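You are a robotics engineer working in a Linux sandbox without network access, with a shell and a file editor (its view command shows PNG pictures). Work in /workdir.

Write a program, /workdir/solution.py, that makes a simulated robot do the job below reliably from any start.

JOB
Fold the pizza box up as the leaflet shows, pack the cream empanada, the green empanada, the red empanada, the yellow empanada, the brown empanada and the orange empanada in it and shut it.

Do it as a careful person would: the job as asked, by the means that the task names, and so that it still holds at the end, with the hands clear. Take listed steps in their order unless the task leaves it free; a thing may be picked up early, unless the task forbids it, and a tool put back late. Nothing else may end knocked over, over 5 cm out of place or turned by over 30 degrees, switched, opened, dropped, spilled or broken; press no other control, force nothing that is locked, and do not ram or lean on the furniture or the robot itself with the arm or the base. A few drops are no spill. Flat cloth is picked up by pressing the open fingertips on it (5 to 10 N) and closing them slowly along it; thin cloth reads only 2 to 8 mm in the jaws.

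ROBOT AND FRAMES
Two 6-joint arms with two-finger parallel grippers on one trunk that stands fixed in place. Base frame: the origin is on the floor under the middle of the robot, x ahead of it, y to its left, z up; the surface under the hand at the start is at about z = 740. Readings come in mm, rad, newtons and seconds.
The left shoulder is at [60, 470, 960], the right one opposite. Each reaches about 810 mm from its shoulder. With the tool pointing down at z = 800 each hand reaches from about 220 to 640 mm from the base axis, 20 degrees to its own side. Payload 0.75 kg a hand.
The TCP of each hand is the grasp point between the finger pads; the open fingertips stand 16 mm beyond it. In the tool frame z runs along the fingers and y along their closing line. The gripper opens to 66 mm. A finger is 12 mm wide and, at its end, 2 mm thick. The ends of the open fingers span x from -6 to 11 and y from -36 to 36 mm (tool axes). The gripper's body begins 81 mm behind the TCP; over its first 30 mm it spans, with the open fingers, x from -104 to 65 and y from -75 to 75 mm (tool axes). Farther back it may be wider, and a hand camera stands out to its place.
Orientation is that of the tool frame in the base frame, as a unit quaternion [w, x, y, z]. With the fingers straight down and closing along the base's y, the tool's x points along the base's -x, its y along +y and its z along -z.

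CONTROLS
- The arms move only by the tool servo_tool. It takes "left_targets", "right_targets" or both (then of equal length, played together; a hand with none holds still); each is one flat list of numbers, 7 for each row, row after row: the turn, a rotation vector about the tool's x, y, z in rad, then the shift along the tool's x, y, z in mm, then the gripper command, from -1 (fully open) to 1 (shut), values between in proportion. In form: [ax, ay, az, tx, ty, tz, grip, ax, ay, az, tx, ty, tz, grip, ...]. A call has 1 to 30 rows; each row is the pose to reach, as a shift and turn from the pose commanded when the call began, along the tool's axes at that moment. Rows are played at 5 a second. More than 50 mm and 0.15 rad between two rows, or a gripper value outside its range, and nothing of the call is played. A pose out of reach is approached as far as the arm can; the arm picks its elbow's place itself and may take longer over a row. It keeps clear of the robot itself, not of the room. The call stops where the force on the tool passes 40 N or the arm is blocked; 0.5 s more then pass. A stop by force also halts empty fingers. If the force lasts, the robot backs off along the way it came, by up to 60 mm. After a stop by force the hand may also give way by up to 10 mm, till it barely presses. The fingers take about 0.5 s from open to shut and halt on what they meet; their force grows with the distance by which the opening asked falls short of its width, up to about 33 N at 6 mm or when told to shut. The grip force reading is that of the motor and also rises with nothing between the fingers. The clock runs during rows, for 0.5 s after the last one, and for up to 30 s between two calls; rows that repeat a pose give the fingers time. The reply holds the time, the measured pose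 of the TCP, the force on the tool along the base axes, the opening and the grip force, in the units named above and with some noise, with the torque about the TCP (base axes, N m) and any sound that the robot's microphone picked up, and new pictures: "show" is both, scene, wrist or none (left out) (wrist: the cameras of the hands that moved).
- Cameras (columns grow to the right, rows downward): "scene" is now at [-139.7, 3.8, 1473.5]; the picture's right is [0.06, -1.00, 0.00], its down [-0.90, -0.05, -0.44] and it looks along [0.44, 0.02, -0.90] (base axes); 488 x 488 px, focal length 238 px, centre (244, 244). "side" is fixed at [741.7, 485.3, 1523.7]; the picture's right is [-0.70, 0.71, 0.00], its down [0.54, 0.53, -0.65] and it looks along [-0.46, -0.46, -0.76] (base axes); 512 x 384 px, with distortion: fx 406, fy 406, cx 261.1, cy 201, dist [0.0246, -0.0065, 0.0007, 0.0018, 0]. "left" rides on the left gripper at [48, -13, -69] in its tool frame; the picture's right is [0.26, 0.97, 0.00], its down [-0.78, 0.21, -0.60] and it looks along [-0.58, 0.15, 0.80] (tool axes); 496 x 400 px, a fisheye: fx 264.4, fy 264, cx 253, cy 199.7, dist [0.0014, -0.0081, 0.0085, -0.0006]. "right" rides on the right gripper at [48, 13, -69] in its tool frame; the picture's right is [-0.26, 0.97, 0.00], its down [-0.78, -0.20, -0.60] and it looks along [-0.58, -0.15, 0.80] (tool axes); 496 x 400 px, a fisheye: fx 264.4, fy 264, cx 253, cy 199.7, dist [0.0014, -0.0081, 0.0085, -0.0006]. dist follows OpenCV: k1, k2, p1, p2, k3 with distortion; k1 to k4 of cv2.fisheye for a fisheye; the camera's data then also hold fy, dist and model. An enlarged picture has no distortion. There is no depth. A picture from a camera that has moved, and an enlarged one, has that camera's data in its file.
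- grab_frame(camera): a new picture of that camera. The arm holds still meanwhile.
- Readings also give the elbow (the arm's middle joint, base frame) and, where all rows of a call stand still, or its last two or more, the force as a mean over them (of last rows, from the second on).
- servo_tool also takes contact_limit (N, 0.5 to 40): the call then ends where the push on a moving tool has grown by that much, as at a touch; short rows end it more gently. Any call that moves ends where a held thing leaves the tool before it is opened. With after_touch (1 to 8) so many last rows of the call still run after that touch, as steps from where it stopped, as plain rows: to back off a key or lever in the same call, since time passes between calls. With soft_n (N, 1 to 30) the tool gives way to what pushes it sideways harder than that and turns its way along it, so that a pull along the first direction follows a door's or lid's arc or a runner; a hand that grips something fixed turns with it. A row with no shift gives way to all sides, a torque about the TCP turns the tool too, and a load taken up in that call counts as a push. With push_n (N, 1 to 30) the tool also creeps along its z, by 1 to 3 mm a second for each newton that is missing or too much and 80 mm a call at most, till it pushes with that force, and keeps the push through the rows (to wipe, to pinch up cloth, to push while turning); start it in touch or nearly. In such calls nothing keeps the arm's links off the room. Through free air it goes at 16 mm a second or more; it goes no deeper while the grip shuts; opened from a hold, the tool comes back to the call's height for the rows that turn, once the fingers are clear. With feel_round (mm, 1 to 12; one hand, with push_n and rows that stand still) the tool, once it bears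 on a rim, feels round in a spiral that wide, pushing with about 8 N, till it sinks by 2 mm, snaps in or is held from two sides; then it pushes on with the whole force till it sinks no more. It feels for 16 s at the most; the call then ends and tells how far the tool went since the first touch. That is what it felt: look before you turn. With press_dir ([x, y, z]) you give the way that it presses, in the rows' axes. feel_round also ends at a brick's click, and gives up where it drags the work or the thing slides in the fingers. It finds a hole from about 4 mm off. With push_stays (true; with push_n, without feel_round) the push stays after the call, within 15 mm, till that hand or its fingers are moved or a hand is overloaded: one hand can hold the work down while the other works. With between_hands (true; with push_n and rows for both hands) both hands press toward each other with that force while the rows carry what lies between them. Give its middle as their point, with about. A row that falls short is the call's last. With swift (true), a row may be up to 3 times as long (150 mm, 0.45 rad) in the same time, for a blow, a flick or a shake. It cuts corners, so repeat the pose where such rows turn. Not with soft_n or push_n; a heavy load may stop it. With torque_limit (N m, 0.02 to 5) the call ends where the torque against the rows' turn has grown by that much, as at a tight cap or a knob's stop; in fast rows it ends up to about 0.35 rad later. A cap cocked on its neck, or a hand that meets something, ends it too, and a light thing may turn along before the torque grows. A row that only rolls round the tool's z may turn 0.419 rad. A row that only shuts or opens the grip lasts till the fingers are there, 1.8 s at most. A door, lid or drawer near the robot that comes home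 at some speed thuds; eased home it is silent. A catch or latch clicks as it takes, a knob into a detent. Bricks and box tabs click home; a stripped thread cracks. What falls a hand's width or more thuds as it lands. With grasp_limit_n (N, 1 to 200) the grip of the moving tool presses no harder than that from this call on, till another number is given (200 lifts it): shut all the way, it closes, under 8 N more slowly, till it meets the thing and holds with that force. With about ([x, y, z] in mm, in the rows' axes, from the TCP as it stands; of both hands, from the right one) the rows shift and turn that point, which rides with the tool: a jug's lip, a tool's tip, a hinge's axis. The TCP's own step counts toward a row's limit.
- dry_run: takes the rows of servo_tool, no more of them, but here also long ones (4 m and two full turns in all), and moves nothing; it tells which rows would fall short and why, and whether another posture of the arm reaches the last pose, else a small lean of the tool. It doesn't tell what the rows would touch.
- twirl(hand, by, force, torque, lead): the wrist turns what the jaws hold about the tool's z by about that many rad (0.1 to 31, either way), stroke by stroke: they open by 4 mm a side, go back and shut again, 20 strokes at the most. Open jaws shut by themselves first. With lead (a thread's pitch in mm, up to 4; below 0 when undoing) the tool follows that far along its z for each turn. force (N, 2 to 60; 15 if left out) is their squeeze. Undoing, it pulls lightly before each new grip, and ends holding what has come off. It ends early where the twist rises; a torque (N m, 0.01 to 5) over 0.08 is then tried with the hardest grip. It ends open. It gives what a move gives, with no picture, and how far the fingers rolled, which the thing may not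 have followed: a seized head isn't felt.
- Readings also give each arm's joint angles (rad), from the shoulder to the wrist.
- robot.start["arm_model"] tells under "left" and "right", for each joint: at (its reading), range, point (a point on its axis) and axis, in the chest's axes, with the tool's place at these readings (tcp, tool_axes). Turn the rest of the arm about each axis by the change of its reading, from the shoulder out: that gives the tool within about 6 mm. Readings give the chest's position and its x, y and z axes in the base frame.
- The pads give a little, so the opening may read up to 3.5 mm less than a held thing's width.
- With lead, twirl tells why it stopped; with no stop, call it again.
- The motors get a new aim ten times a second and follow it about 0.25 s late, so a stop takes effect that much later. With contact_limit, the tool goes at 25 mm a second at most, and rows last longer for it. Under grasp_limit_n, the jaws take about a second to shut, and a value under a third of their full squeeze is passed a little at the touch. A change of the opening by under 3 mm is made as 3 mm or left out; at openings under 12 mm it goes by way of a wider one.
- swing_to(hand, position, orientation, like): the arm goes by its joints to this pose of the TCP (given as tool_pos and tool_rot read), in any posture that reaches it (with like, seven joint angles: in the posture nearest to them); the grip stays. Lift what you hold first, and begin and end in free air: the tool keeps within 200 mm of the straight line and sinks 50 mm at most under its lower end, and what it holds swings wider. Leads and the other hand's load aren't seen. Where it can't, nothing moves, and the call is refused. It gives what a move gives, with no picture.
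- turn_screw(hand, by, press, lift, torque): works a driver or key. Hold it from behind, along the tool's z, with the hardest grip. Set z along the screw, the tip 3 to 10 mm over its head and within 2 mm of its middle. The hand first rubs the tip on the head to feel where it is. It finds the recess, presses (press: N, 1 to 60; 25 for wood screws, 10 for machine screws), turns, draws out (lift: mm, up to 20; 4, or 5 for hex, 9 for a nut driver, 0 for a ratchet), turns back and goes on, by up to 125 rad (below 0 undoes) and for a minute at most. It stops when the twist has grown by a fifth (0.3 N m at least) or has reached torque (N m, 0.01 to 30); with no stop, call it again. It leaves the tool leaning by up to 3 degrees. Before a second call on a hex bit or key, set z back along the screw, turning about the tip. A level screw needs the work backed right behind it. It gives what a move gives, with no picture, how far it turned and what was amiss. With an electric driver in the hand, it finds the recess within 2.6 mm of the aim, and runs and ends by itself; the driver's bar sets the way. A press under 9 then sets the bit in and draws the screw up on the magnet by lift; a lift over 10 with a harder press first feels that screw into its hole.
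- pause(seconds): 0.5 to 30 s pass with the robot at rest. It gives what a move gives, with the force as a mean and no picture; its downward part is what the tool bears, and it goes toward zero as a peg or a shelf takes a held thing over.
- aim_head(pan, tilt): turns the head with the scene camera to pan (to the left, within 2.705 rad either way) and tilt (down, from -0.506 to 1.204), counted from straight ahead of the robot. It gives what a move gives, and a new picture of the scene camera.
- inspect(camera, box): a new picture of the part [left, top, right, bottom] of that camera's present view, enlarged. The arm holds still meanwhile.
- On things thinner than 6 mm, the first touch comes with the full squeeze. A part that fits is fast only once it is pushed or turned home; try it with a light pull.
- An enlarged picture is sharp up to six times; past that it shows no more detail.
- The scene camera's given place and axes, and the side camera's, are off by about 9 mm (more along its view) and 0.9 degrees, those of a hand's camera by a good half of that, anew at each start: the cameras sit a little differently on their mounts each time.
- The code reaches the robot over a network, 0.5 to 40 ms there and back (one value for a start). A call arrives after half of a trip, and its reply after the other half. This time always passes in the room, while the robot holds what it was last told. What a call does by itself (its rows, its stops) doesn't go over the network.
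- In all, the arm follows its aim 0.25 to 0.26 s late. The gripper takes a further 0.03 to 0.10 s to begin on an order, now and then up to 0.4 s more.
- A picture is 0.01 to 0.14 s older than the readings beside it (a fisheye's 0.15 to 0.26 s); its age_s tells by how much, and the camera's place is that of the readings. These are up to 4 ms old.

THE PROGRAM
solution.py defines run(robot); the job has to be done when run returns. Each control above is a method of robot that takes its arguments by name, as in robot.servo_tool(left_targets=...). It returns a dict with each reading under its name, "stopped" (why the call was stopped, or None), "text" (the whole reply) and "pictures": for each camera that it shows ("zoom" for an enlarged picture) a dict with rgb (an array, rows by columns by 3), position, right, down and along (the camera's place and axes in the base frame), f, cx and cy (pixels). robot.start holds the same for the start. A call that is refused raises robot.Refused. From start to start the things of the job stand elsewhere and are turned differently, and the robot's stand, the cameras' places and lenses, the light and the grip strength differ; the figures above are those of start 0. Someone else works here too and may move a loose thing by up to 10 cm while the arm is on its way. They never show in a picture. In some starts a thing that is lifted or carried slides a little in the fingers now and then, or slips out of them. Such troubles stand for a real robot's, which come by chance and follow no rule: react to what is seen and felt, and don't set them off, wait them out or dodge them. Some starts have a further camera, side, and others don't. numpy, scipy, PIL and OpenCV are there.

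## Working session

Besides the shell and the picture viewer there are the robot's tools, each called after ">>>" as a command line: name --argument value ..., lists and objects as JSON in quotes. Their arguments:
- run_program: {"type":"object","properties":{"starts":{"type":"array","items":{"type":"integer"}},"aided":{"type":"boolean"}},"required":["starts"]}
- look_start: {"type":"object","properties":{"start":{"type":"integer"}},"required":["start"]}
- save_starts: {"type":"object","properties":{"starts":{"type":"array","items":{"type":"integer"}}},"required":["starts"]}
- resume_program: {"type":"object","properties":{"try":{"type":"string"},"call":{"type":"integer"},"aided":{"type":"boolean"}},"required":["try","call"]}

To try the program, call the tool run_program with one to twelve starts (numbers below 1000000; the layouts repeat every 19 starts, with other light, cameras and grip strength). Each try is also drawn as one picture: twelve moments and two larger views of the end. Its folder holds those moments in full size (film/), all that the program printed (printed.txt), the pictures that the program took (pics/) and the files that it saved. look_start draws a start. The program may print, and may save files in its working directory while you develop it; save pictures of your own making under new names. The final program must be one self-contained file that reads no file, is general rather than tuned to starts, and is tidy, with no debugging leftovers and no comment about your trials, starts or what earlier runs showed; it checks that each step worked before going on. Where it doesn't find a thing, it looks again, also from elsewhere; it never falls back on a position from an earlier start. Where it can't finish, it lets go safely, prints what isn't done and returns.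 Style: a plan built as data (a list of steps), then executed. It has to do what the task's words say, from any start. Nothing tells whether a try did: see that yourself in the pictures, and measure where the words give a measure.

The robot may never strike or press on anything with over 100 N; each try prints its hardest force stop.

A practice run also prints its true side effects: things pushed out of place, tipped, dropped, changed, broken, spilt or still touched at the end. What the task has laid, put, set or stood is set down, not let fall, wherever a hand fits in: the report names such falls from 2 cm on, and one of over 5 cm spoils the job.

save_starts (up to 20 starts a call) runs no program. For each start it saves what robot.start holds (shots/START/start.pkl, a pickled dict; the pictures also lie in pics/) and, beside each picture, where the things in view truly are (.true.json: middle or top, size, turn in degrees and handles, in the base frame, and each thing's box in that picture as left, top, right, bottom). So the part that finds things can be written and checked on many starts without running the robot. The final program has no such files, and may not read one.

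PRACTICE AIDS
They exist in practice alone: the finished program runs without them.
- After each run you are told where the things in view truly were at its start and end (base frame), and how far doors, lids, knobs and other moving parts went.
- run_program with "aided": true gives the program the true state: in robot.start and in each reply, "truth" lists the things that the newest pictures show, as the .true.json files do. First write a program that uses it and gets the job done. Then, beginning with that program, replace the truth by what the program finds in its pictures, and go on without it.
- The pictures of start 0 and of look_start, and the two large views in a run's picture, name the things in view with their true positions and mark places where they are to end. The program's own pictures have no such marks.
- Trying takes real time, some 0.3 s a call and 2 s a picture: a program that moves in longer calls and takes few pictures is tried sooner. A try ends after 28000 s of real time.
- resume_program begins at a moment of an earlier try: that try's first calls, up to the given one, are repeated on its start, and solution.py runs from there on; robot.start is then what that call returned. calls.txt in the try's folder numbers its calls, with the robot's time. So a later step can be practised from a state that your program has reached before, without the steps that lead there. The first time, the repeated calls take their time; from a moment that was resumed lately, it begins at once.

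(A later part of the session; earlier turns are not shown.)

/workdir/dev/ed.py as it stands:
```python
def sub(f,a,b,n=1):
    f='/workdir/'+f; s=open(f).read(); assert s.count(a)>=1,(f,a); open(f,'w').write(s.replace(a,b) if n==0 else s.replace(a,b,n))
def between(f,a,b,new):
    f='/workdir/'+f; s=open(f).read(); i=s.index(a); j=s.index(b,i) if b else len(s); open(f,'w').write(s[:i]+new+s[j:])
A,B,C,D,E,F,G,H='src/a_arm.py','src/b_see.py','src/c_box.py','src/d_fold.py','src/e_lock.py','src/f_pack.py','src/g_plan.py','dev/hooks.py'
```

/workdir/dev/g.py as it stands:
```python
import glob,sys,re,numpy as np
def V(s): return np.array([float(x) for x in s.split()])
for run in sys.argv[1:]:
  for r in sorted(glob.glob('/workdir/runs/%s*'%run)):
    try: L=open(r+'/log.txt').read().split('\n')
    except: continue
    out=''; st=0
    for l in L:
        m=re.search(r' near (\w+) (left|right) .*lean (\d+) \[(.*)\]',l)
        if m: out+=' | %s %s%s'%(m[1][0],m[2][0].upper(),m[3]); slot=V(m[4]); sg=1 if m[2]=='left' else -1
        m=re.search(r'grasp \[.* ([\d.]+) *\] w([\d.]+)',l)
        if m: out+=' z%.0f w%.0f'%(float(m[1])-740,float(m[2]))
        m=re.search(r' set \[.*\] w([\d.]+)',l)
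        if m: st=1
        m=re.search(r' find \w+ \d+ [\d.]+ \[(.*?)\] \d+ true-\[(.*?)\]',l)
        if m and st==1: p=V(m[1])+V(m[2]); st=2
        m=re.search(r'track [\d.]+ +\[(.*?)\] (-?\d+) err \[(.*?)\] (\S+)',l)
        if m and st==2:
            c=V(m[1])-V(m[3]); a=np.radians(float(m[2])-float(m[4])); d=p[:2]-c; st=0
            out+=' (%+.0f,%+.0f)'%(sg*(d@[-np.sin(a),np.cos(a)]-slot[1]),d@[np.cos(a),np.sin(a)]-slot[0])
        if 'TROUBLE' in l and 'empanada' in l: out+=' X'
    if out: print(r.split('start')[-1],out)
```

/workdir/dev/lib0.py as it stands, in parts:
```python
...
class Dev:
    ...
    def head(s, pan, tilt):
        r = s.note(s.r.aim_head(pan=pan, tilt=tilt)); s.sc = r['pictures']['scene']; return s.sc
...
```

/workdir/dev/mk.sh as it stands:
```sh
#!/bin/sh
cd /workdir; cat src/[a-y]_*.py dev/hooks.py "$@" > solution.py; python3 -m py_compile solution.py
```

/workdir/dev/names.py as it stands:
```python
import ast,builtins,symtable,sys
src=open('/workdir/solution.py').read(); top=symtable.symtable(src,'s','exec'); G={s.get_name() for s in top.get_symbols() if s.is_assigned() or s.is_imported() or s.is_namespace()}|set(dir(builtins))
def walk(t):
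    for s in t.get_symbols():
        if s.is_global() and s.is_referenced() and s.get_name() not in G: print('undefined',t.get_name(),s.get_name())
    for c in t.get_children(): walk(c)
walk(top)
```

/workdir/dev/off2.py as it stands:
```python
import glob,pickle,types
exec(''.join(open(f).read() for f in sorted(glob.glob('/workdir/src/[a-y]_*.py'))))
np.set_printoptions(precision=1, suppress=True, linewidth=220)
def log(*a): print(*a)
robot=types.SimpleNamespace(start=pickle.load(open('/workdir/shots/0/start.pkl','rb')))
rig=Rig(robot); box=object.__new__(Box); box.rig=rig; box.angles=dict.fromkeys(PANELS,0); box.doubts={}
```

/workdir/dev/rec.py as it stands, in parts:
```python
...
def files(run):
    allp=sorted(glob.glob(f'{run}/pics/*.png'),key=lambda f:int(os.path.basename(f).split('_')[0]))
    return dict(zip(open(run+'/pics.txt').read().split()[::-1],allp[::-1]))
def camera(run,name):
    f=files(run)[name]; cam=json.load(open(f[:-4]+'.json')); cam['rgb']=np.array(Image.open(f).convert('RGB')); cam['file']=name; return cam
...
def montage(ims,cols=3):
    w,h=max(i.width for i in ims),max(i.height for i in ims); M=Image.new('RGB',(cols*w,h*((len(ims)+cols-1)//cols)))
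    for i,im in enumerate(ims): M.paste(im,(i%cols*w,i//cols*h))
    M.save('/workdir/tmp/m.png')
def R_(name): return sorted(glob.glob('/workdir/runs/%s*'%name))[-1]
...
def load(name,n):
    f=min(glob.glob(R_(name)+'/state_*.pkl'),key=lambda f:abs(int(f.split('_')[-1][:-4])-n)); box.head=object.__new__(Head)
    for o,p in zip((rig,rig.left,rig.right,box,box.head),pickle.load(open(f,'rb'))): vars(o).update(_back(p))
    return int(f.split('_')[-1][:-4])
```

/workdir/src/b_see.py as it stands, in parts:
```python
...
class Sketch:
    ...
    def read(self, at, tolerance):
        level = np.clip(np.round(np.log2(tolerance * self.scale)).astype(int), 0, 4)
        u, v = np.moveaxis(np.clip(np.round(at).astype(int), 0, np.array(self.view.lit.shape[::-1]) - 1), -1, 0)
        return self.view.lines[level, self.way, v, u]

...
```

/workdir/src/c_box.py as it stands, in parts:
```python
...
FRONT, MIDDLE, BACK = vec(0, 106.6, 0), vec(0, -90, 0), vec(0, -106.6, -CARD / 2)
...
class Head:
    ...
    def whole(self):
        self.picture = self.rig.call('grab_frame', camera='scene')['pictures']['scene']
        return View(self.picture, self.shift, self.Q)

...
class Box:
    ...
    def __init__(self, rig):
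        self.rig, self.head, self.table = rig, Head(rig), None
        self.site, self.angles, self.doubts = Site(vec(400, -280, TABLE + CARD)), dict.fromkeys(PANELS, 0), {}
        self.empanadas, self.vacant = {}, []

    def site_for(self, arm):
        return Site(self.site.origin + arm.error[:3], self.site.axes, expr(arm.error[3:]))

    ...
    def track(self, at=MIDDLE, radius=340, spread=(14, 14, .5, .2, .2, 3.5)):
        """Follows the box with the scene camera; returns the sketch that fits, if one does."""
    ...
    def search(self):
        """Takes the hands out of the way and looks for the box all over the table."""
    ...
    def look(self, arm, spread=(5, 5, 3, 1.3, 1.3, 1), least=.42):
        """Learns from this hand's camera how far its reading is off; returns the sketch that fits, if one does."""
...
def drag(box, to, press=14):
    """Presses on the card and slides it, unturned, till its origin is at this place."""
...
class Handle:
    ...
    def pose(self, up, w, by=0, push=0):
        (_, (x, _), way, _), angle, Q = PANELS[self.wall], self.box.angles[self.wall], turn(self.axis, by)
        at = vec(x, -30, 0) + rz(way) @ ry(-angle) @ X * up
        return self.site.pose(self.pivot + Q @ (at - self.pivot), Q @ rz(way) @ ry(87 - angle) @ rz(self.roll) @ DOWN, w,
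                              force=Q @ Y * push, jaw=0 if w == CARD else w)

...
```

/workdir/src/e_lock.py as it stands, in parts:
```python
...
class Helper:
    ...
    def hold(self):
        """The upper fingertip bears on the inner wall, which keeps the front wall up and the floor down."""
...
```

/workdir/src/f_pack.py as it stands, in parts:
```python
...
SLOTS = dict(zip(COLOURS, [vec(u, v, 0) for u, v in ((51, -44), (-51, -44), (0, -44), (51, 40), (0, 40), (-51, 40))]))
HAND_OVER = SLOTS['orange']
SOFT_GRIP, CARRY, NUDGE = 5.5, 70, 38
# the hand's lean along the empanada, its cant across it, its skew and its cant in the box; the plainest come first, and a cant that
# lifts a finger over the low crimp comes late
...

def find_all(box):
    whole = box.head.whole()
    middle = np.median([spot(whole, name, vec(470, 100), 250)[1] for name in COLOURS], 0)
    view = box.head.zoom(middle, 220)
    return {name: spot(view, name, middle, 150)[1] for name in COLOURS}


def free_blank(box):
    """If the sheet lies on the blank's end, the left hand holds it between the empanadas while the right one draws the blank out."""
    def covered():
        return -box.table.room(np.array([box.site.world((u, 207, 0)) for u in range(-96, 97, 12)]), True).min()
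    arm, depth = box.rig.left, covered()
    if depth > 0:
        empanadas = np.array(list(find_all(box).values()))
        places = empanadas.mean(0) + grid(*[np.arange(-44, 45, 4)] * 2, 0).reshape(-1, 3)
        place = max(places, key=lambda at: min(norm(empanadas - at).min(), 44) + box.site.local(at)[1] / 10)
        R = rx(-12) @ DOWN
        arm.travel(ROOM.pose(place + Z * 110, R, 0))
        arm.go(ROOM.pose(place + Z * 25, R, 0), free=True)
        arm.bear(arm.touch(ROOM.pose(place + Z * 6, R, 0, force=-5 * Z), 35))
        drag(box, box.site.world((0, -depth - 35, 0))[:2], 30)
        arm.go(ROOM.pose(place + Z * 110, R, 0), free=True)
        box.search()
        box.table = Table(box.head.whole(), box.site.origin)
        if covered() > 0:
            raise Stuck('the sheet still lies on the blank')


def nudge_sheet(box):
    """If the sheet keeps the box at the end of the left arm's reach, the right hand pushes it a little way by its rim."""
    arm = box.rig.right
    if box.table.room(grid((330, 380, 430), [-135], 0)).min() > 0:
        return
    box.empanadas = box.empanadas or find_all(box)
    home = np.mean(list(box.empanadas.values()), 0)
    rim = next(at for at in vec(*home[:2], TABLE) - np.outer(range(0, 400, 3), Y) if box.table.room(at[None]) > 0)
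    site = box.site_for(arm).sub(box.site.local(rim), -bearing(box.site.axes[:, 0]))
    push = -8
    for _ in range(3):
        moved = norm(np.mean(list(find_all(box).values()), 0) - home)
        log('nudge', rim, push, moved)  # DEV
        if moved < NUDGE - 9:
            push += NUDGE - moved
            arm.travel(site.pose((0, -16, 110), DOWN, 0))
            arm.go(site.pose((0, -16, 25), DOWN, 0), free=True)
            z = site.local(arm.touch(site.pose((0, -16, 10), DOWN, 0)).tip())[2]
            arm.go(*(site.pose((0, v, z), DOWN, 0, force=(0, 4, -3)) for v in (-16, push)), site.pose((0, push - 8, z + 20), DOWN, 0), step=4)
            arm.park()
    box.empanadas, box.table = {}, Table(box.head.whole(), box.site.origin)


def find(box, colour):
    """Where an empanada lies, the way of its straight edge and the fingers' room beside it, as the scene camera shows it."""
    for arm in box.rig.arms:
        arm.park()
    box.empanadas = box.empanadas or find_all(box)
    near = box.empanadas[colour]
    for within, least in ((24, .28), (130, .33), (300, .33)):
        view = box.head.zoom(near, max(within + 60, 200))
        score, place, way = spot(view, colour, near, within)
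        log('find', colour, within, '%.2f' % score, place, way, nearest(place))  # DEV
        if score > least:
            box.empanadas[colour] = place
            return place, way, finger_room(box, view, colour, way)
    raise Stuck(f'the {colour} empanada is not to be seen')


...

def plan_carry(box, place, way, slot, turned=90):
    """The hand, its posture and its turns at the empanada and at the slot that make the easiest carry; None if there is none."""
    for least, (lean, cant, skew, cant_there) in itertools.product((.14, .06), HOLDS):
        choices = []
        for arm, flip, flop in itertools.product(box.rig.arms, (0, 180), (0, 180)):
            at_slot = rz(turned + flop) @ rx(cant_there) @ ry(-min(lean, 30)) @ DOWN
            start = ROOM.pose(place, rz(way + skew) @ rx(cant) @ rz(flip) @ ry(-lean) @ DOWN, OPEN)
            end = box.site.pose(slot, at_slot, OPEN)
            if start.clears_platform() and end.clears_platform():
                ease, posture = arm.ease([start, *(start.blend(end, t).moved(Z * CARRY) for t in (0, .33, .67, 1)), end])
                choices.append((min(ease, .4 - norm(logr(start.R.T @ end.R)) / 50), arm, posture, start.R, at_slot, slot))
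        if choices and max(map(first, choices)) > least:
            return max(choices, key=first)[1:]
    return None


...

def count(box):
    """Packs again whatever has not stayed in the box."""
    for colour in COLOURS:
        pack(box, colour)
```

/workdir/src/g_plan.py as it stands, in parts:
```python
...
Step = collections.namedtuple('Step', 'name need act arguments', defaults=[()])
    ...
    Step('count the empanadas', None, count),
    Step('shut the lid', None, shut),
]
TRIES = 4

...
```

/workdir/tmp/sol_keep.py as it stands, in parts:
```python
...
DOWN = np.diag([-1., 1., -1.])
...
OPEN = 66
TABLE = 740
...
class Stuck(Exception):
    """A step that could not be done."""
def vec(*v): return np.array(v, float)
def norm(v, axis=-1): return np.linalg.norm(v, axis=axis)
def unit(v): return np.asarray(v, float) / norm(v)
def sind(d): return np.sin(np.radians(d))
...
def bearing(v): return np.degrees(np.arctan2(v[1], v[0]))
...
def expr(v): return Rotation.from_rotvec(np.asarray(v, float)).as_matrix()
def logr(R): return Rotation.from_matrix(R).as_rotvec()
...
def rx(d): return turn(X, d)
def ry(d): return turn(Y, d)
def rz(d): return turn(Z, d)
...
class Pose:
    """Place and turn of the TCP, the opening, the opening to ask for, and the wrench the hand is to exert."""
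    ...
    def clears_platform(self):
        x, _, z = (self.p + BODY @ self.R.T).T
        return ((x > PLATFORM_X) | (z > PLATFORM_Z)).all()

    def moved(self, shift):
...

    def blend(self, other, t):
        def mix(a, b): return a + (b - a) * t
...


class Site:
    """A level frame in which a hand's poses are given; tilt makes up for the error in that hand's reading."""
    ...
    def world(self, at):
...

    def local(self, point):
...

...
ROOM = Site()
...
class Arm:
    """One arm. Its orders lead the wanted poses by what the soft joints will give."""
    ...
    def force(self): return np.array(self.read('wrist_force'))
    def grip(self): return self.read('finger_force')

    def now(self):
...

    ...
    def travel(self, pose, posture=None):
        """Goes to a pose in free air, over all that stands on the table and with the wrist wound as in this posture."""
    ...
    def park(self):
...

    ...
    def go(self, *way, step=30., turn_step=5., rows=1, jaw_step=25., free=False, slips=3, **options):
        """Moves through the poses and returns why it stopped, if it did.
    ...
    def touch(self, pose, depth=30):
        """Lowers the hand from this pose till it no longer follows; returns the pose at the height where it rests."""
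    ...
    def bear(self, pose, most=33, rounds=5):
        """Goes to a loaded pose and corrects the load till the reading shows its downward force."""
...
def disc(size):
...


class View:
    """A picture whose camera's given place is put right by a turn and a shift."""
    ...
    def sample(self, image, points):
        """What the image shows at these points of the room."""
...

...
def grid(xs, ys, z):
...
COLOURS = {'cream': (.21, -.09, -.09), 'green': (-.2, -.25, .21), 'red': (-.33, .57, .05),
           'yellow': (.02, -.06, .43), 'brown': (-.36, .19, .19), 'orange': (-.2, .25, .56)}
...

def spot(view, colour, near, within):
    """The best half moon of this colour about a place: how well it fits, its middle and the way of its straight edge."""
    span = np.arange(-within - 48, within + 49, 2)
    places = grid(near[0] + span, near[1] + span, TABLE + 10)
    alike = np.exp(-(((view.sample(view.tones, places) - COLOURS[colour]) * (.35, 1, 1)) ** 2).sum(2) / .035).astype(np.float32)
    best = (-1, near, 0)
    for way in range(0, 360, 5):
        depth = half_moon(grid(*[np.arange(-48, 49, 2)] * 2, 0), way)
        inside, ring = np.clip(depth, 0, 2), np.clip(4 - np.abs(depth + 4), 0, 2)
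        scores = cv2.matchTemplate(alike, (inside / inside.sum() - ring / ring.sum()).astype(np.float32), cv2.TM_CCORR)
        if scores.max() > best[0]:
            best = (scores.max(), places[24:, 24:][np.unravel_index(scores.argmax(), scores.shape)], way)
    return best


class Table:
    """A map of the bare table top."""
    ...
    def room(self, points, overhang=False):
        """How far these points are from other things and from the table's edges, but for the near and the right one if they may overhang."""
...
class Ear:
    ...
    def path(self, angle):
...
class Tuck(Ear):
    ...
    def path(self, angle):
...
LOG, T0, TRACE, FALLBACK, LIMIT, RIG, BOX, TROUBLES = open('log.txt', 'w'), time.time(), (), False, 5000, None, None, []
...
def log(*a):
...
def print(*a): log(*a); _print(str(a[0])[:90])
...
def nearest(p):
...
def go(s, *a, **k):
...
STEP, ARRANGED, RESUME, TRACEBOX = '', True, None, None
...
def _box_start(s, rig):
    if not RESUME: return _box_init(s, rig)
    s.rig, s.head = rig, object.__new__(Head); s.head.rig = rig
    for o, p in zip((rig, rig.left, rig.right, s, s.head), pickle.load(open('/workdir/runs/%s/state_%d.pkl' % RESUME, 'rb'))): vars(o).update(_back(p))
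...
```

```bash
cd /workdir; sed -n '/STEP pack the green/,/STEP pack the red/p' runs/152_start109/log.txt | cut -c1-150; grep -a -n "find green\|!" runs/152_start109/log.txt | awk -F'[: ]' '$2>1100' | cut -c1-130; grep -a -B1 "TROUBLE" runs/152_start104/log.txt | cut -c1-120; cat > /tmp/a.py <<'EOF'
exec(open('/workdir/dev/rec.py').read())
montage([Image.fromarray(camera(R_(r),n)['rgb']).resize((372,300)) for r,n in (('152_start98','933_left'),('152_start103','1172_right'),('152_start104','1025_left'))])
EOF
python3 /tmp/a.py; grep -n "COLOURS =" -A3 src/b_see.py;  sed -n '/^class View/,/^def /p' src/b_see.py
```

```text
1123 STEP pack the green empanada  sim 1621 real 2582 [338 -210 7 t0] fs=89 ns=91 fw=90 nw=103 flap=51 front=89 top=85 inner=94 back=16 lid=3 ffe=90 n
1124 find green 24 0.80 [405. 141. 750.] 190 true-[17. -1.  4.] yaw 191 tilt 0
1125    track 0.73  [ 329. -210.] 8 err [-9.4  0.2] 1.0
1130 near green right 0.48 [413. 145. 750.] 190 true-[ 9. -5.  4.] yaw 191 tilt 0 lean 52 [-51. -44.   0.]
1135    grasp [413.8 142.2 751.6] w35.7 g4.2
1139    look right 0.52  [ 3.1 -6.7 -1.3] [ 1.2  3.1 -3.8]
1140    ! stopped in row 6 (right hand): the held thing left the tool; the commanded pose is now the measured one
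1142    set [-51.4 -44.2  13.4] w0.0 g14.7 [-4.6 -3.6 24.9]
1147 find green 24 0.76 [ 286.2 -246.5  750. ] 95 true-[ 8.8 -0.5 -1. ] yaw 93 tilt 2
1148    track 0.72  [ 329. -210.] 8 err [-9.4  0.1] 1.1
1148 STEP pack the red empanada  sim 1659 real 2636 [338 -210 7 t0] fs=89 ns=91 fw=90 nw=103 flap=51 front=89 top=85 inner=94 back=16 lid=3 ffe=90 nfe
372:1124 find green 24 0.80 [405. 141. 750.] 190 true-[17. -1.  4.] yaw 191 tilt 0
377:1140    ! stopped in row 6 (right hand): the held thing left the tool; the commanded pose is now the measured one
379:1147 find green 24 0.76 [ 286.2 -246.5  750. ] 95 true-[ 8.8 -0.5 -1. ] yaw 93 tilt 2
420:1250 find green 24 0.73 [ 284.2 -246.5  750. ] 90 true-[ 9.8 -0.5 -1. ] yaw 91 tilt 2
1025 near brown left 0.00 [318. 241. 750.] 275 true-[ 36. -81.   4.] yaw 92 tilt 0 lean 0 [ 0. 40.  0.]
1025 TROUBLE the brown empanada is not where it was
237:COLOURS = {'cream': (.21, -.09, -.09), 'green': (-.2, -.25, .21), 'red': (-.33, .57, .05),
238-           'yellow': (.02, -.06, .43), 'brown': (-.36, .19, .19), 'orange': (-.2, .25, .56)}
239-
240-
class View:
    """A picture whose camera's given place is put right by a turn and a shift."""

    def __init__(self, picture, shift=np.zeros(3), Q=np.eye(3)):
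        self.camera, self.rgb = picture, np.ascontiguousarray(picture['rgb'])
        self.R = Q @ Rotation.from_matrix(np.array([picture[k] for k in ('right', 'down', 'along')]).T).as_matrix()
        self.p = Q @ picture['position'] + shift
        self.log = np.log(self.rgb.astype(np.float32) + 16)

    def pixels(self, points):
        camera = self.camera
        x, y, z = np.moveaxis((points - self.p) @ self.R, -1, 0)
        if camera.get('model') == 'fisheye':
            r = np.hypot(x, y) + 1e-9
            t = np.arctan2(r, z)
            k = t * np.polyval([*camera['dist'][::-1], 1], np.minimum(t * t, 2)) / r
        else:
            k = 1 / np.maximum(z, 1)
        return np.stack([camera['cx'] + camera['f'] * x * k, camera['cy'] + camera.get('fy', camera['f']) * y * k], -1) - .5

    def sample(self, image, points):
        """What the image shows at these points of the room."""
        return cv2.remap(image, self.pixels(points).astype(np.float32), None, cv2.INTER_LINEAR)

    def lit(self):
        """Where the picture is not covered by the black robot."""
        light = blurred(self.rgb.max(2), 1)
        return cv2.morphologyEx((light > .42 * np.percentile(light, 70)).astype(np.float32), cv2.MORPH_CLOSE, disc(9))

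    def tones(self):
        """How much lighter, redder and yellower than the table each pixel is."""
        tones = self.log @ np.array([(1 / 3, 1 / 3, 1 / 3), (1, -1, 0), (.5, .5, -1)], np.float32).T
        return tones - np.median(tones[(tones[..., 2] > np.percentile(tones[..., 2], 90) / 2) & (self.lit > 0)], 0)

    def lines(self):
        """How much each pixel looks like an edge or a crease: by tolerance (1, 2, 4, 8 and 16 pixels) and direction."""
        grey, tint = self.log.mean(2), self.log[..., 0] - self.log[..., 2]
        steps = [np.gradient(blurred(image, width) - blurred(image, 3.5)) for image, width in ((grey * 3.5, .9), (tint * 4, 1.3))]
        dips = [[np.gradient(g) for g in np.gradient(blurred(grey, width) * width ** 2 * gain)] for width, gain in ((1.1, 7), (2.6, 3))]
        responses, (v, u) = [], np.mgrid[-12:13, -12:13]
        for way in np.arange(WAYS) * 180 / WAYS:
            s, c = cosd(way), -sind(way)
            kernel = np.exp(-(u * s - v * c) ** 2 / 60 - (u * c + v * s) ** 2 / .5)
            across = [s * dv + c * du for dv, du in steps] + [s * s * h[0][0] + 2 * s * c * h[0][1] + c * c * h[1][1] for h in dips]
            a, b, fine, wide = (cv2.filter2D(image.astype(np.float32), -1, kernel / kernel.sum()) for image in across)
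            responses.append(np.maximum(np.abs(a) + np.abs(b), np.maximum(fine, wide)) ** 2)
        maps = [np.array(responses) / (blurred(cv2.dilate(np.max(responses, 0), disc(9)), 2) + .045 ** 2)]
        for size in (3, 3, 5, 9, 17):
            maps.append([blurred(cv2.dilate(np.minimum(image, 1), disc(size)), size / 5) for image in maps[-1]])
        return np.maximum(np.array(maps[1:]), .3 * (1 - self.lit))


def mount_error(view, pose):
```

View /workdir/tmp/m.png

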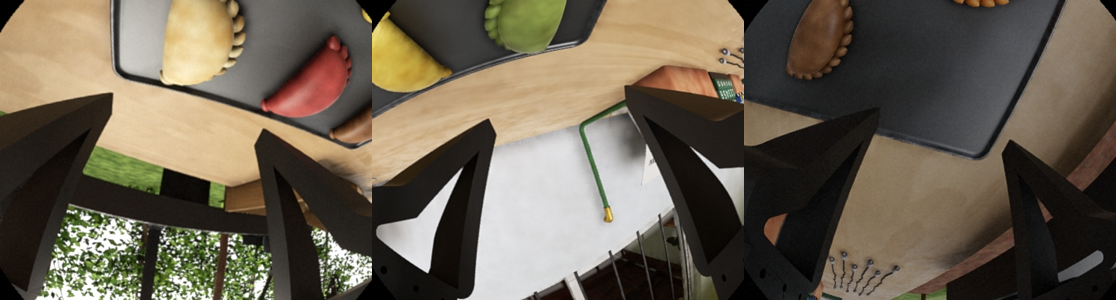

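```bash
cd /workdir; cat > /tmp/e.py <<'EOF'
exec(open('dev/ed.py').read())
between(F,"# the hand's lean along","\n\ndef find_all",'''# the hand's lean along the empanada, its cant toward the crimp, its skew and its cant in the box, the plainest first
HOLDS = sorted(itertools.product((0, 10, 20, 30, 42), (0, 7), (0, 14, -14, 25, -25), (0, 8, -8)), key=lambda hold: np.abs(hold) @ (1, 2, 1, .8))
PLAIN_HOLDS = [hold for hold in HOLDS if hold[0] + 2 * hold[1] + abs(hold[2]) < 57]
''')
between(F,"def free_blank(box):","def nudge_sheet",'''def touch_sheet(arm, place, R):
    """Sets the shut fingertips down on the sheet; returns where they rest."""
    arm.travel(ROOM.pose(place + Z * 110, R, 0))
    arm.go(ROOM.pose(place + Z * 25, R, 0), free=True)
    return arm.touch(ROOM.pose(place + Z * 6, R, 0), 35).tip()


def free_blank(box):
    """If the sheet lies on the blank's end, the left hand holds it between the empanadas while the right one draws the blank out."""
    def covered():
        return -box.table.room(np.array([box.site.world((u, 207, 0)) for u in range(-96, 97, 12)]), True).min()
    arm, depth = box.rig.left, covered()
    if depth > 0:
        empanadas = np.array(list(find_all(box).values()))
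        place = max(around(empanadas.mean(0), 44), key=lambda at: min(norm(empanadas - at).min(), 44) + box.site.local(at)[1] / 10)
        R = rx(-12) @ DOWN
        arm.bear(ROOM.pose(touch_sheet(arm, place, R), R, 0, force=-5 * Z))
        drag(box, box.site.world((0, -depth - 35, 0))[:2], 30)
        arm.go(ROOM.pose(place + Z * 110, R, 0), free=True)
        box.search()
        box.table = Table(box.head.whole(), box.site.origin)
        if covered() > 0:
            raise Stuck('the sheet still lies on the blank')


''')
sub(F,"def find_all(box):",'''def around(place, reach):
    return place + grid(*[np.arange(-reach, reach + 1, 4)] * 2, 0).reshape(-1, 3)


def find_all(box):''')
sub(F,"def find(box, colour):",'''def find_sheet(box, near):
    """The middle of the sheet."""
    box.search()
    places = around(near, 120)
    return np.average(places, 0, np.maximum(-Table(box.head.whole(), box.site.world((0, -240, 0))).room(places) - 60, 1e-9))


def slide_sheet(box, middle, by):
    """The left hand presses on a free place near the sheet's middle and slides it."""
    arm, empanadas = box.rig.left, np.array(list(box.empanadas.values()))
    place = max(around(middle, 44), key=lambda at: min(norm(empanadas - at).min(), 60) - norm(at - middle) / 10)
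    R = rz(bearing(place - arm.points[0])) @ ry(-22) @ DOWN
    start = touch_sheet(arm, place, R)
    arm.go(*(ROOM.pose(at, R, 0, force=(unit(by) * .45 - Z) * 14) for at in (start, start + by)), ROOM.pose(start + by, R, 0), step=8)
    arm.go(ROOM.pose(start + by + Z * 110, R, 0), step=20, free=True)


def fetch_sheet(box, place):
    """Draws the sheet toward the left shoulder till this place on it is in easy reach."""
    middle = find_sheet(box, np.mean([place, *box.vacant], 0))
    toward = (box.rig.left.points[0] - place) * (1, 1, 0)
    by = unit(toward) * np.clip(norm(toward) - 600, 30, 100)
    box.sheet_places += [middle, middle + by]
    slide_sheet(box, middle, by)
    box.empanadas, box.vacant = {name: at + by * on_sheet(box, at) for name, at in box.empanadas.items()}, [at + by for at in box.vacant]


def return_sheet(box):
    """Slides a sheet that was drawn nearer back to where it lay."""
    for tries_left in (2, 1, 0) if box.sheet_places else ():
        middle = find_sheet(box, (box.sheet_places[0] + box.sheet_places[-1]) / 2)
        log('sheet', middle, box.sheet_places, RIG.truth.get('baking sheet', {}).get('centre'), RIG.truth.get('baking sheet', {}).get('yaw'))  # DEV
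        if norm(box.sheet_places[0] - middle) < 22:
            return
        if not tries_left:
            raise Stuck('the sheet does not slide back')
        slide_sheet(box, middle, box.sheet_places[0] - middle)


def on_sheet(box, place):
    return bool(box.site.local(place)[1] > FRONT[1])


def find(box, colour):''')
between(F,"def plan_carry(","def count(box)",'''def plan_carry(box, place, way, slot, holds, turned=90):
    """The hand, its posture and its turns at the empanada and at the slot that make the easiest carry; None if there is none."""
    for least, (lean, cant, skew, cant_there) in itertools.product((.14, .06), holds):
        choices = []
        for arm, flip, flop in itertools.product(box.rig.arms, (0, 180), (0, 180)):
            at_slot = rz(turned + flop) @ rx(cant_there) @ ry(-min(lean, 30)) @ DOWN
            start = ROOM.pose(place, rz(way + skew) @ rx(-cant) @ rz(flip) @ ry(-lean) @ DOWN, OPEN)
            end = box.site.pose(slot, at_slot, OPEN)
            if start.clears_platform() and end.clears_platform():
                ease, posture = arm.ease([start, *(start.blend(end, t).moved(Z * CARRY) for t in (0, .33, .67, 1)), end])
                choices.append((min(ease, .4 - norm(logr(start.R.T @ end.R)) / 50), arm, posture, start.R, at_slot, slot))
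        if choices and max(map(first, choices)) > least:
            return max(choices, key=first)[1:]
    return None


def plans(box, colour, place, way):
    """Carries to the empanada's slot, to the last slot for the other hand to go on from, and to a free place on the sheet near the right arm."""
    for holds, slot in itertools.product((PLAIN_HOLDS, HOLDS), (SLOTS[colour], HAND_OVER)):
        if slot is SLOTS[colour] or on_sheet(box, place):
            yield plan_carry(box, place, way, slot, holds)
    shoulder = box.site.local(box.rig.right.points[0])
    slot = min((box.site.local(at) * (1, 1, 0) + Z for at in [place, *box.vacant]), key=lambda at: norm(at - shoulder))
    yield plan_carry(box, place, way, slot, HOLDS, bearing(slot - shoulder))


def pick_up(box, colour, way, sides, arm, posture, R):
    """Finds the empanada with the hand's own camera, feels for the surface beside it and takes it with a light grip."""
    place, w, behind = box.empanadas[colour], sides[1] - sides[0], -45 * R[:, 2] * (1, 1, 0)
    arm.travel(ROOM.pose(place + behind + Z * 110, R, OPEN), posture)
    site = Site(arm.error[:3], tilt=expr(arm.error[3:]))
    for _ in range(3):
        arm.go(site.pose(place + behind + Z * (50 if on_sheet(box, place) else 64), R, OPEN), free=True)
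        view, tip, expected = arm.view(), arm.now().tip(), place
        view.R, view.p = site.tilt.T @ view.R, site.local(tip + (view.p - tip) @ site.tilt)
        score, place, seen = spot(view, colour, place, 26, range(way - 20, way + 21, 5))
        log('near', colour, arm.name, '%.2f' % score, place, seen, nearest(place), 'lean %.0f' % np.degrees(np.arccos(min(-R[2, 2], 1))), SLOT)  # DEV
        if score < .2:
            raise Stuck(f'the {colour} empanada is not where it was')
        if norm(place - expected) < 13:
            break
    R, place = rz((seen - way) / 2) @ R, place + rz(way) @ Y * np.mean(sides)
    arm.go(*(site.pose(place + Z * z, R, w) for z in (48, 22, 4)), step=12, free=True)
    rest = arm.touch(site.pose(place, R, w), 15)
    rise = min(site.local(rest.tip(finger))[2] for finger in (1, -1)) - TABLE - 5
    length = rz(way) @ X
    rest = rest.moved(length * np.clip(rise * (view.p - place) @ length / (view.p - place)[2], -8, 8) + Z * (2 - 12 * abs(R[2, 1])))
    grasp = Pose(rest.p, rest.R, 36, jaw=0)
    arm.go(rest, rows=2)
    arm.go(grasp, grasp, rows=5, jaw_step=OPEN, grasp_limit_n=SOFT_GRIP)
    log('   grasp', site.local(arm.now().tip()), 'w%.1f g%.1f' % (arm.now().w, arm.grip()))  # DEV
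    carry(arm, grasp.moved(Z * CARRY), step=14)


def carry(arm, *way, **options):
    if arm.now().w < 20 or arm.go(*way, slips=0, **options) or arm.now().w < 20:
        raise Stuck('an empanada has slipped')


def set_down(box, colour, arm, R, slot):
    def over_slot(z):
        return box.site_for(arm).pose(slot + Z * z, R, 36, jaw=0)
    carry(arm, over_slot(CARRY), step=24, free=True)
    if not box.look(arm, (8, 8, 3, 1, 1, 1), .4) and box.track(spread=(50, 50, .5, .2, .2, 6)):
        carry(arm, over_slot(CARRY), step=24, free=True)
        box.look(arm, (8, 8, 3, 1, 1, 1), .4)
    box.empanadas[colour] = box.site.world(slot + Z * 7)
    carry(arm, over_slot(CARRY - 15), over_slot(25), step=14, free=True)
    carry(arm, over_slot(5), step=7)
    log('   set', box.site_for(arm).local(arm.now().tip()), 'w%.1f g%.1f' % (arm.now().w, arm.grip()), arm.force())  # DEV
    w = arm.now().w + 11
    arm.go(*(box.site_for(arm).pose(slot + Z * z, R, w) for z in (5, 30, 110)), rows=3, free=True)


def pack(box, colour):
    for _ in range(5):
        place, way, sides = find(box, colour)
        box.search()
        if norm((box.site.local(place) - SLOTS[colour])[:2]) < 16:
            return
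        plan = next(filter(None, plans(box, colour, place, way)), None)
        if plan:
            arm, posture, at_pick, at_slot, slot = plan
            globals()['SLOT'] = slot  # DEV
            pick_up(box, colour, way, sides, arm, posture, at_pick)
            box.vacant += [place] * on_sheet(box, place)
            set_down(box, colour, arm, at_slot, slot)
        elif on_sheet(box, place) and len(box.sheet_places) < 4:
            fetch_sheet(box, place)
        else:
            raise Stuck(f'the {colour} empanada is out of reach')
    raise Stuck(f'the {colour} empanada does not stay in its place')


''')
sub(B,"def spot(view, colour, near, within):","def spot(view, colour, near, within, ways=range(0, 360, 5)):")
sub(B,"    for way in range(0, 360, 5):\n        depth","    for way in ways:\n        depth")
sub(C,"self.empanadas, self.vacant = {}, []","self.empanadas, self.vacant, self.sheet_places = {}, [], []")
sub(G,"    Step('shut the lid', None, shut),\n","    Step('shut the lid', None, shut),\n    Step('slide the sheet back', None, return_sheet),\n")
sub(H,"    s.rig, s.head = rig, object.__new__(Head); s.head.rig = rig","    s.rig, s.head = rig, object.__new__(Head); s.head.rig = rig; s.sheet_places = []")
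EOF
python3 /tmp/e.py; grep -a "STEP pack the \(brown\|green\|cream\) empanada  " runs/152_start{112,103,98}/log.txt | cut -c1-70; cat > dev/x1.py <<'EOF'
RESUME=('152_start112',951); TRACE=()
def setup(robot):
    between('pack the brown')
EOF
sh dev/mk.sh dev/x1.py; python3 dev/names.py; cat > dev/packsim.py <<'EOF'
exec(open('/workdir/dev/rec.py').read())
def show(p):
    if not p: return 'NONE'
    arm,_,R,S,slot=p; return '%s%.0f%s%s'%(arm.name[0].upper(),abs(np.degrees(np.arcsin(R[2,0]))),'c'*int(abs(R[2,1])>.05),'s'*int(abs(sind(bearing(R[:,1])-90-W))>.3))
n=int(sys.argv[1]); rng=np.random.default_rng(n)
for run in sorted(glob.glob('/workdir/runs/1[3-9]*_start*'))[::-1]:
    if int(run.split('start')[-1])%19==n and os.path.exists(run+'/log.txt'):
        m=re.search(r'(\d+) STEP pack the cream',open(run+'/log.txt').read())
        if m and os.path.exists(run+'/state_%s.pkl'%m[1]): load(run.split('/')[-1],int(m[1])); break
else: print(n,'no run'); sys.exit()
d=json.load(open('/workdir/shots/%d/pics/000_scene.true.json'%n)); d=next(v for v in d.values() if isinstance(v,list) and isinstance(v[0],dict))
out='%2d %s'%(n,box.site.origin[:2].round()); box.vacant=[]
for c,t in zip(COLOURS,[t for t in d if t['name']=='empanada']):
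    p,W=vec(*t['centre'][:2],750)+Y*38*(n==8),int(t['yaw']); out+=' |'
    for _ in range(4):
        plan=next(filter(None,plans(box,c,p,W)),None); out+=' '+show(plan)
        if not plan or plan[-1] is SLOTS[c]: break
        box.vacant+=[p]*on_sheet(box,p); out+='h' if plan[-1] is HAND_OVER else 'r'
        p,W=box.site.world(plan[-1]+Z*7),int(bearing((box.site.axes@plan[3])[:,1])-90)
    box.vacant+=[p]*on_sheet(box,p)
print(out)
EOF
nproc; seq 0 18 | xargs -P 6 -n1 python3 dev/packsim.py | sort -n
```

```text
runs/152_start112/log.txt:849 STEP pack the cream empanada  sim 1291 r
runs/152_start112/log.txt:876 STEP pack the green empanada  sim 1323 r
runs/152_start112/log.txt:951 STEP pack the brown empanada  sim 1419 r
runs/152_start103/log.txt:1136 STEP pack the cream empanada  sim 1694 
runs/152_start103/log.txt:1165 STEP pack the green empanada  sim 1730 
runs/152_start98/log.txt:924 STEP pack the cream empanada  sim 1406 re
undefined pick_up SLOT
2
 0 [373. -30.] | L30 | L10 | L20 | L0 | L0 | L0
 1 [353. -56.] | L30 | L20 | L20 | L0 | L0 | L0
 2 [ 342. -135.] | R20 | R30s | R30s | L30 | L20 | L10
 3 [373. -49.] | L30 | L20 | L20 | L20 | L20 | L30s
 4 [375. -35.] | L30 | L10 | L20 | L0 | L20 | L0
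 5 [342. -61.] | L30 | L20 | L20 | L0 | L0 | L30
 6 [ 333. -136.] | L10h R0 | R20 | L10h R0 | L20 | L20 | L10
 7 [ 328. -102.] | L0h R0 | L30 | L30 | L10 | L10 | L20
 8 [ 326. -239.] | R20 | R42cs | R0 | R30 | R0 | R20
 9 [368. -35.] | L30 | L10 | L20 | L0 | L0 | L0
10 [ 340. -125.] | L10h R0 | L30 | L10h R0 | L20 | L20 | L30
11 [360. -60.] | L30s | L20 | L30 | L0 | L0 | L0
12 [ 330. -133.] | L30sh R0 | R30s | L20h R0 | L20 | L20 | L10
13 [ 333. -184.] | L30h R0 | L30h R0 | L30h R0 | L30h R0 | R0c | L42
14 [ 326. -209.] | R30 | L30h R0 | R0 | R30 | R0 | R20
15 [346. -62.] | L30 | L20 | L20 | L0 | L30s | L30s
16 [ 344. -128.] | R30 | R0 | L10h R0 | L20 | L20 | L10
17 [329. -77.] | L30 | L20 | R42 | L30s | R42 | NONE
18 [ 329. -184.] | L30h R0 | L30h R0 | L30h R0 | L30 | R10c | R10
```

>>> resume_program --try "152_start112" --call 951 --aided true

```text
start 112: the program ran to its end; ended at 1631 s after 157 calls; force stops 0; side effects: none; picture: runs/153_start112/film.png
truly, at the start (base frame, mm): pizza box middle [407.0, -245.0, 741.0], turned 175.0 degrees; empanada middle [455.0, 90.0, 754.0], turned -120.0 degrees; pizza box inside top [407.0, -247.0, 743.0], turned 175.0 degrees; empanada middle [510.0, 172.0, 754.0], turned -130.0 degrees; empanada middle [520.0, 47.0, 754.0], turned -127.0 degrees; empanada middle [575.0, 129.0, 754.0], turned -117.0 degrees; empanada middle [584.0, 3.0, 754.0], turned -119.0 degrees; empanada middle [639.0, 85.0, 754.0], turned -128.0 degrees; pizza box right front ear middle [294.0, -102.0, 741.0], turned to -0.0 degrees (shut 90.0, open 0.0); pizza box right side middle [282.0, -234.0, 741.0], turned to 0.0 degrees (shut 90.0, open 0.0); pizza box front wall middle [419.0, -115.0, 741.0], turned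 to -0.0 degrees (shut 90.0, open 0.0); pizza box wall top middle [421.0, -88.0, 741.0], turned to 0.0 degrees (shut 90.0, open 0.0); pizza box inner wall middle [423.0, -61.0, 741.0], turned to 0.0 degrees (shut 90.0, open 0.0); baking sheet middle [546.0, 89.0, 744.0], turned -124.0 degrees; pizza box right back ear middle [270.0, -364.0, 741.0], turned to 0.0 degrees (shut 90.0, open 0.0); pizza box left front ear middle [544.0, -125.0, 741.0], turned to -0.0 degrees (shut 90.0, open 0.0)
truly, at the end (base frame, mm): pizza box middle [325.0, -75.0, 741.0], turned -176.0 degrees; empanada middle [380.0, -111.0, 753.0], turned -85.0 degrees; pizza box inside top [325.0, -77.0, 743.0], turned -176.0 degrees; empanada middle [281.0, -124.0, 753.0], turned -86.0 degrees; empanada middle [328.0, -122.0, 753.0], turned -86.0 degrees; empanada middle [375.0, -32.0, 753.0], turned -104.0 degrees; empanada middle [325.0, -34.0, 753.0], turned -87.0 degrees; empanada middle [274.0, -40.0, 753.0], turned 109.0 degrees; right succulent trough middle [635.0, 535.0, 798.0], turned -90.0 degrees; pizza box wall top middle [317.0, 28.0, 790.0], turned to 81.5 degrees (shut 90.0, open 0.0)
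truly, parts that move: pizza box right front ear turns from 90 (shut) to 0 (open) degrees: -0 at the start, -18 to 147.1 on the way, 89.6 at the end; pizza box right side turns from 90 (shut) to 0 (open) degrees: 0 at the start, -0.1 to 143.1 on the way, 89.6 at the end; pizza box front wall turns from 90 (shut) to 0 (open) degrees: -0 at the start, -8.8 to 90.6 on the way, 89.5 at the end; pizza box wall top turns from 90 (shut) to 0 (open) degrees: 0 at the start, -0.1 to 83.1 on the way, 81.5 at the end; pizza box inner wall turns from 90 (shut) to 0 (open) degrees: 0 at the start, -0.1 to 132.9 on the way, 97.6 at the end; pizza box right back ear turns from 90 (shut) to 0 (open) degrees: 0 at the start, -16 to 172 on the way, 89.4 at the end; pizza box left front ear turns from 90 (shut) to 0 (open) degrees: -0 at the start, -26.7 to 136.8 on the way, 89.6 at the end; pizza box back wall turns from 90 (shut) to 0 (open) degrees: -0 at the start, -7 to 90.6 on the way, 87.5 at the end
0 troubles
```

```bash
cd /workdir; python3 dev/g.py 153; grep -a "near [bo]\|sheet\|TROUBLE\|find\|!" runs/153_start112/log.txt | cut -c1-190 | head -20
```

```text
112  | b R42 z7 w35 (-2,-1) | o L20 z6 w37 (-3,+2)
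952 find brown 24 0.79 [584.   6. 750.] 240 true-[4. 1. 4.] yaw 242 tilt 0
958 near brown right 0.71 [586.   6. 750.] 240 true-[2. 1. 4.] yaw 242 tilt 0 lean 42 [ 0. 40.  0.]
975 find brown 24 0.55 [323.1 -37.9 750. ] 270 true-[2.9 1.9 3. ] yaw 276 tilt 0
977 find orange 24 0.69 [638.  86. 750.] 230 true-[3. 3. 4.] yaw 233 tilt 0
995 find orange 24 0.67 [553.8 138.  750. ] 230 true-[3.2 2.  4. ] yaw 231 tilt 0
1001 near orange left 0.59 [551.8 138.  750. ] 230 true-[5.2 2.  4. ] yaw 231 tilt 0 lean 20 [-51.  40.   0.]
1017 find orange 24 0.45 [278.2 -41.8 750. ] 110 true-[ 0.8 -2.2  3. ] yaw 109 tilt 0
1019 find cream 24 0.47 [ 381.8 -112.3  750. ] 275 true-[4.2 0.3 3. ] yaw 275 tilt 0
1021 find green 24 0.63 [ 284.2 -125.2  750. ] 275 true-[ 1.8 -0.8  3. ] yaw 274 tilt 0
1023 find red 24 0.63 [ 330.9 -122.2  750. ] 275 true-[ 3.1 -1.8  3. ] yaw 275 tilt 0
1025 find yellow 24 0.59 [376.3 -34.1 750. ] 255 true-[ 3.7 -0.9  3. ] yaw 256 tilt 0
1027 find brown 24 0.52 [327.1 -37.9 750. ] 270 true-[2.9 0.9 3. ] yaw 274 tilt 0
1029 find orange 24 0.47 [278.2 -41.8 750. ] 110 true-[ 0.8 -2.2  3. ] yaw 109 tilt 0
1070 STEP slide the sheet back  sim 1586 real 2095 [325 -75 4 t0] fs=89 ns=89 fw=94 nw=91 flap=85 front=90 top=82 inner=98 back=88 lid=94 ffe=90 nfe=90 fbe=89 nbe=89
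1076 sheet [439.2 111.  750. ] [array([546.6,  90.8, 750. ]), array([468.4, 142.8, 750. ])] [463.0, 145.0, 744.0] -125.0
1091 sheet [566.6 134.1 750. ] [array([546.6,  90.8, 750. ]), array([468.4, 142.8, 750. ])] [573.0, 136.0, 744.0] -120.0
1107 sheet [529.6  79.6 750. ] [array([546.6,  90.8, 750. ]), array([468.4, 142.8, 750. ])] [543.0, 86.0, 744.0] -121.0
```

```bash
cd /workdir; cat > /tmp/e.py <<'EOF'
exec(open('dev/ed.py').read())
between(F,"def find_sheet(","def slide_sheet",'''def find_sheet(box, near):
    """The middle of the dark grey sheet."""
    for arm in box.rig.arms:
        arm.park()
    view, places = box.head.whole(), near + grid(*[np.arange(-240, 241, 4)] * 2, 0)
    grey = cv2.morphologyEx((view.sample(view.tones, places) @ (1, 0, 1) < -.7).astype(np.uint8), cv2.MORPH_CLOSE, disc(15))
    depth = 4 * distance_transform_edt(np.pad(grey, 1))[1:-1, 1:-1]
    if depth.max() < 60:
        raise Stuck('the sheet is not to be seen')
    return places[depth > .8 * depth.max()].mean(0)


''')
EOF
python3 /tmp/e.py; sh dev/mk.sh dev/x1.py; cat > /tmp/a.py <<'EOF'
exec(open('/workdir/dev/rec.py').read())
Arm.park=lambda s:None
for n in range(19):
    st=pickle.load(open('/workdir/shots/%d/start.pkl'%n,'rb')); d=json.load(open('/workdir/shots/%d/pics/000_scene.true.json'%n)); d=next(v for v in d.values() if isinstance(v,list) and isinstance(v[0],dict))
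    c=vec(*[t for t in d if t['name']=='baking sheet'][0]['centre']); box.head=object.__new__(Head); box.head.whole=lambda:View(st['pictures']['scene'])
    print(n,(find_sheet(box,c+(30,-30,6))-c)[:2].round(),end=' ')
EOF
python3 /tmp/a.py;  cat > dev/x1.py <<'EOF'
RESUME=('152_start103',1165); TRACE=()
def setup(robot):
    between('pack the green')
EOF
sh dev/mk.sh dev/x1.py
```

```text
0 [-12.   6.] 1 [ -5. -16.] 2 [  8. -13.] 3 [-20.  -2.] 4 [-6.  3.] 5 [69. 42.] Traceback (most recent call last):
  File "/tmp/a.py", line 6, in <module>
    print(n,(find_sheet(box,c+(30,-30,6))-c)[:2].round(),end=' ')
             ~~~~~~~~~~^^^^^^^^^^^^^^^^^^
  File "<string>", line 1752, in find_sheet
Stuck: the sheet is not to be seen
```

```bash
cd /workdir; cat > /tmp/a.py <<'EOF'
exec(open('/workdir/dev/rec.py').read())
Arm.park=lambda s:None
for run in sorted(glob.glob('/workdir/runs/152_*')+glob.glob('/workdir/runs/147_*')):
    n=int(run.split('start')[-1])%19; d=json.load(open('/workdir/shots/%d/pics/000_scene.true.json'%n)); d=next(v for v in d.values() if isinstance(v,list) and isinstance(v[0],dict))
    c=vec(*[t for t in d if t['name']=='baking sheet'][0]['centre']); load(run.split('/')[-1],400)
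    name=max([k for k in files(run) if 'scene' in k],key=lambda k:int(k.split('_')[0])); box.head.whole=lambda:View(camera(run,name),box.head.shift,box.head.Q)
    try: print(n,(find_sheet(box,c+(30,-30,6))-c)[:2].round(),end=' ')
    except Stuck: print(n,'none',end=' ')
EOF
python3 /tmp/a.py
```

```text
9 none 11 [ 8. 22.] 12 [-7.  3.] 13 [-39.  14.] 14 [-16.  -0.] 15 [-3.  2.] Traceback (most recent call last):
  File "/tmp/a.py", line 5, in <module>
    c=vec(*[t for t in d if t['name']=='baking sheet'][0]['centre']); load(run.split('/')[-1],400)
           ~~~~~~~~~~~~~~~~~~~~~~~~~~~~~~~~~~~~~~~~~~~^^^
IndexError: list index out of range
```

>>> resume_program --try "152_start103" --call 1165 --aided true

```text
start 103: the program ran to its end; ended at 1989 s after 184 calls; force stops 0; side effects: none; picture: runs/154_start103/film.png
truly, at the start (base frame, mm): pizza box middle [410.0, -341.0, 742.0], turned 173.0 degrees; empanada middle [356.0, 41.0, 756.0], turned -160.0 degrees; pizza box inside top [410.0, -343.0, 743.0], turned 173.0 degrees; empanada middle [451.0, 69.0, 755.0], turned -170.0 degrees; empanada middle [378.0, -34.0, 756.0], turned -167.0 degrees; empanada middle [473.0, -6.0, 756.0], turned -157.0 degrees; empanada middle [400.0, -109.0, 757.0], turned -159.0 degrees; empanada middle [494.0, -81.0, 757.0], turned -168.0 degrees; pizza box right side middle [285.0, -326.0, 742.0], turned to 0.0 degrees (shut 90.0, open 0.0); pizza box right front ear middle [301.0, -195.0, 742.0], turned to -0.0 degrees (shut 90.0, open 0.0); pizza box front wall middle [426.0, -211.0, 742.0], turned to 0.0 degrees (shut 90.0, open 0.0); pizza box wall top middle [429.0, -184.0, 742.0], turned to -0.0 degrees (shut 90.0, open 0.0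); baking sheet middle [425.0, -19.0, 746.0], turned -164.0 degrees; pizza box inner wall middle [432.0, -157.0, 742.0], turned to -0.0 degrees (shut 90.0, open 0.0); pizza box right back ear middle [270.0, -456.0, 741.0], turned to 0.0 degrees (shut 90.0, open 0.0); pizza box back wall middle [395.0, -471.0, 742.0], turned to 0.0 degrees (shut 90.0, open 0.0)
truly, at the end (base frame, mm): pizza box middle [327.0, -241.0, 741.0], turned 180.0 degrees; empanada middle [373.0, -282.0, 753.0], turned -89.0 degrees; pizza box inside top [327.0, -243.0, 743.0], turned 180.0 degrees; empanada middle [278.0, -277.0, 753.0], turned -97.0 degrees; empanada middle [326.0, -290.0, 753.0], turned 89.0 degrees; empanada middle [383.0, -201.0, 753.0], turned -92.0 degrees; empanada middle [328.0, -203.0, 753.0], turned 90.0 degrees; empanada middle [278.0, -203.0, 757.0], turned -90.0 degrees; right succulent trough middle [585.0, 485.0, 798.0], turned -90.0 degrees; pizza box back wall middle [326.0, -349.0, 766.0], turned to 87.5 degrees (shut 90.0, open 0.0); pizza box right back ear middle [251.0, -344.0, 766.0], turned to 89.4 degrees (shut 90.0, open 0.0); pizza box left back ear middle [401.0, -345.0, 766.0], turned to 89.4 degrees (shut 90.0, open 0.0); pizza box lid middle [327.0, -248.0, 786.0], turned to 94.3 degrees (shut 90.0, open 0.0)
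truly, parts that move: pizza box right side turns from 90 (shut) to 0 (open) degrees: 0 at the start, -0.1 to 152.3 on the way, 89.5 at the end; pizza box right front ear turns from 90 (shut) to 0 (open) degrees: -0 at the start, -43.7 to 132 on the way, 89.6 at the end; pizza box front wall turns from 90 (shut) to 0 (open) degrees: 0 at the start, -7.6 to 90.6 on the way, 89.4 at the end; pizza box wall top turns from 90 (shut) to 0 (open) degrees: -0 at the start, -0.2 to 90.1 on the way, 86 at the end; pizza box inner wall turns from 90 (shut) to 0 (open) degrees: -0 at the start, -0.1 to 129.9 on the way, 93.2 at the end; pizza box right back ear turns from 90 (shut) to 0 (open) degrees: 0 at the start, -43.8 to 172 on the way, 89.4 at the end; pizza box back wall turns from 90 (shut) to 0 (open) degrees: 0 at the start, -8.2 to 90.6 on the way, 87.5 at the end; pizza box left side turns from 90 (shut) to 0 (open) degrees: -0 at the start, -0.1 to 158.6 on the way, 89.6 at the end
0 troubles
```

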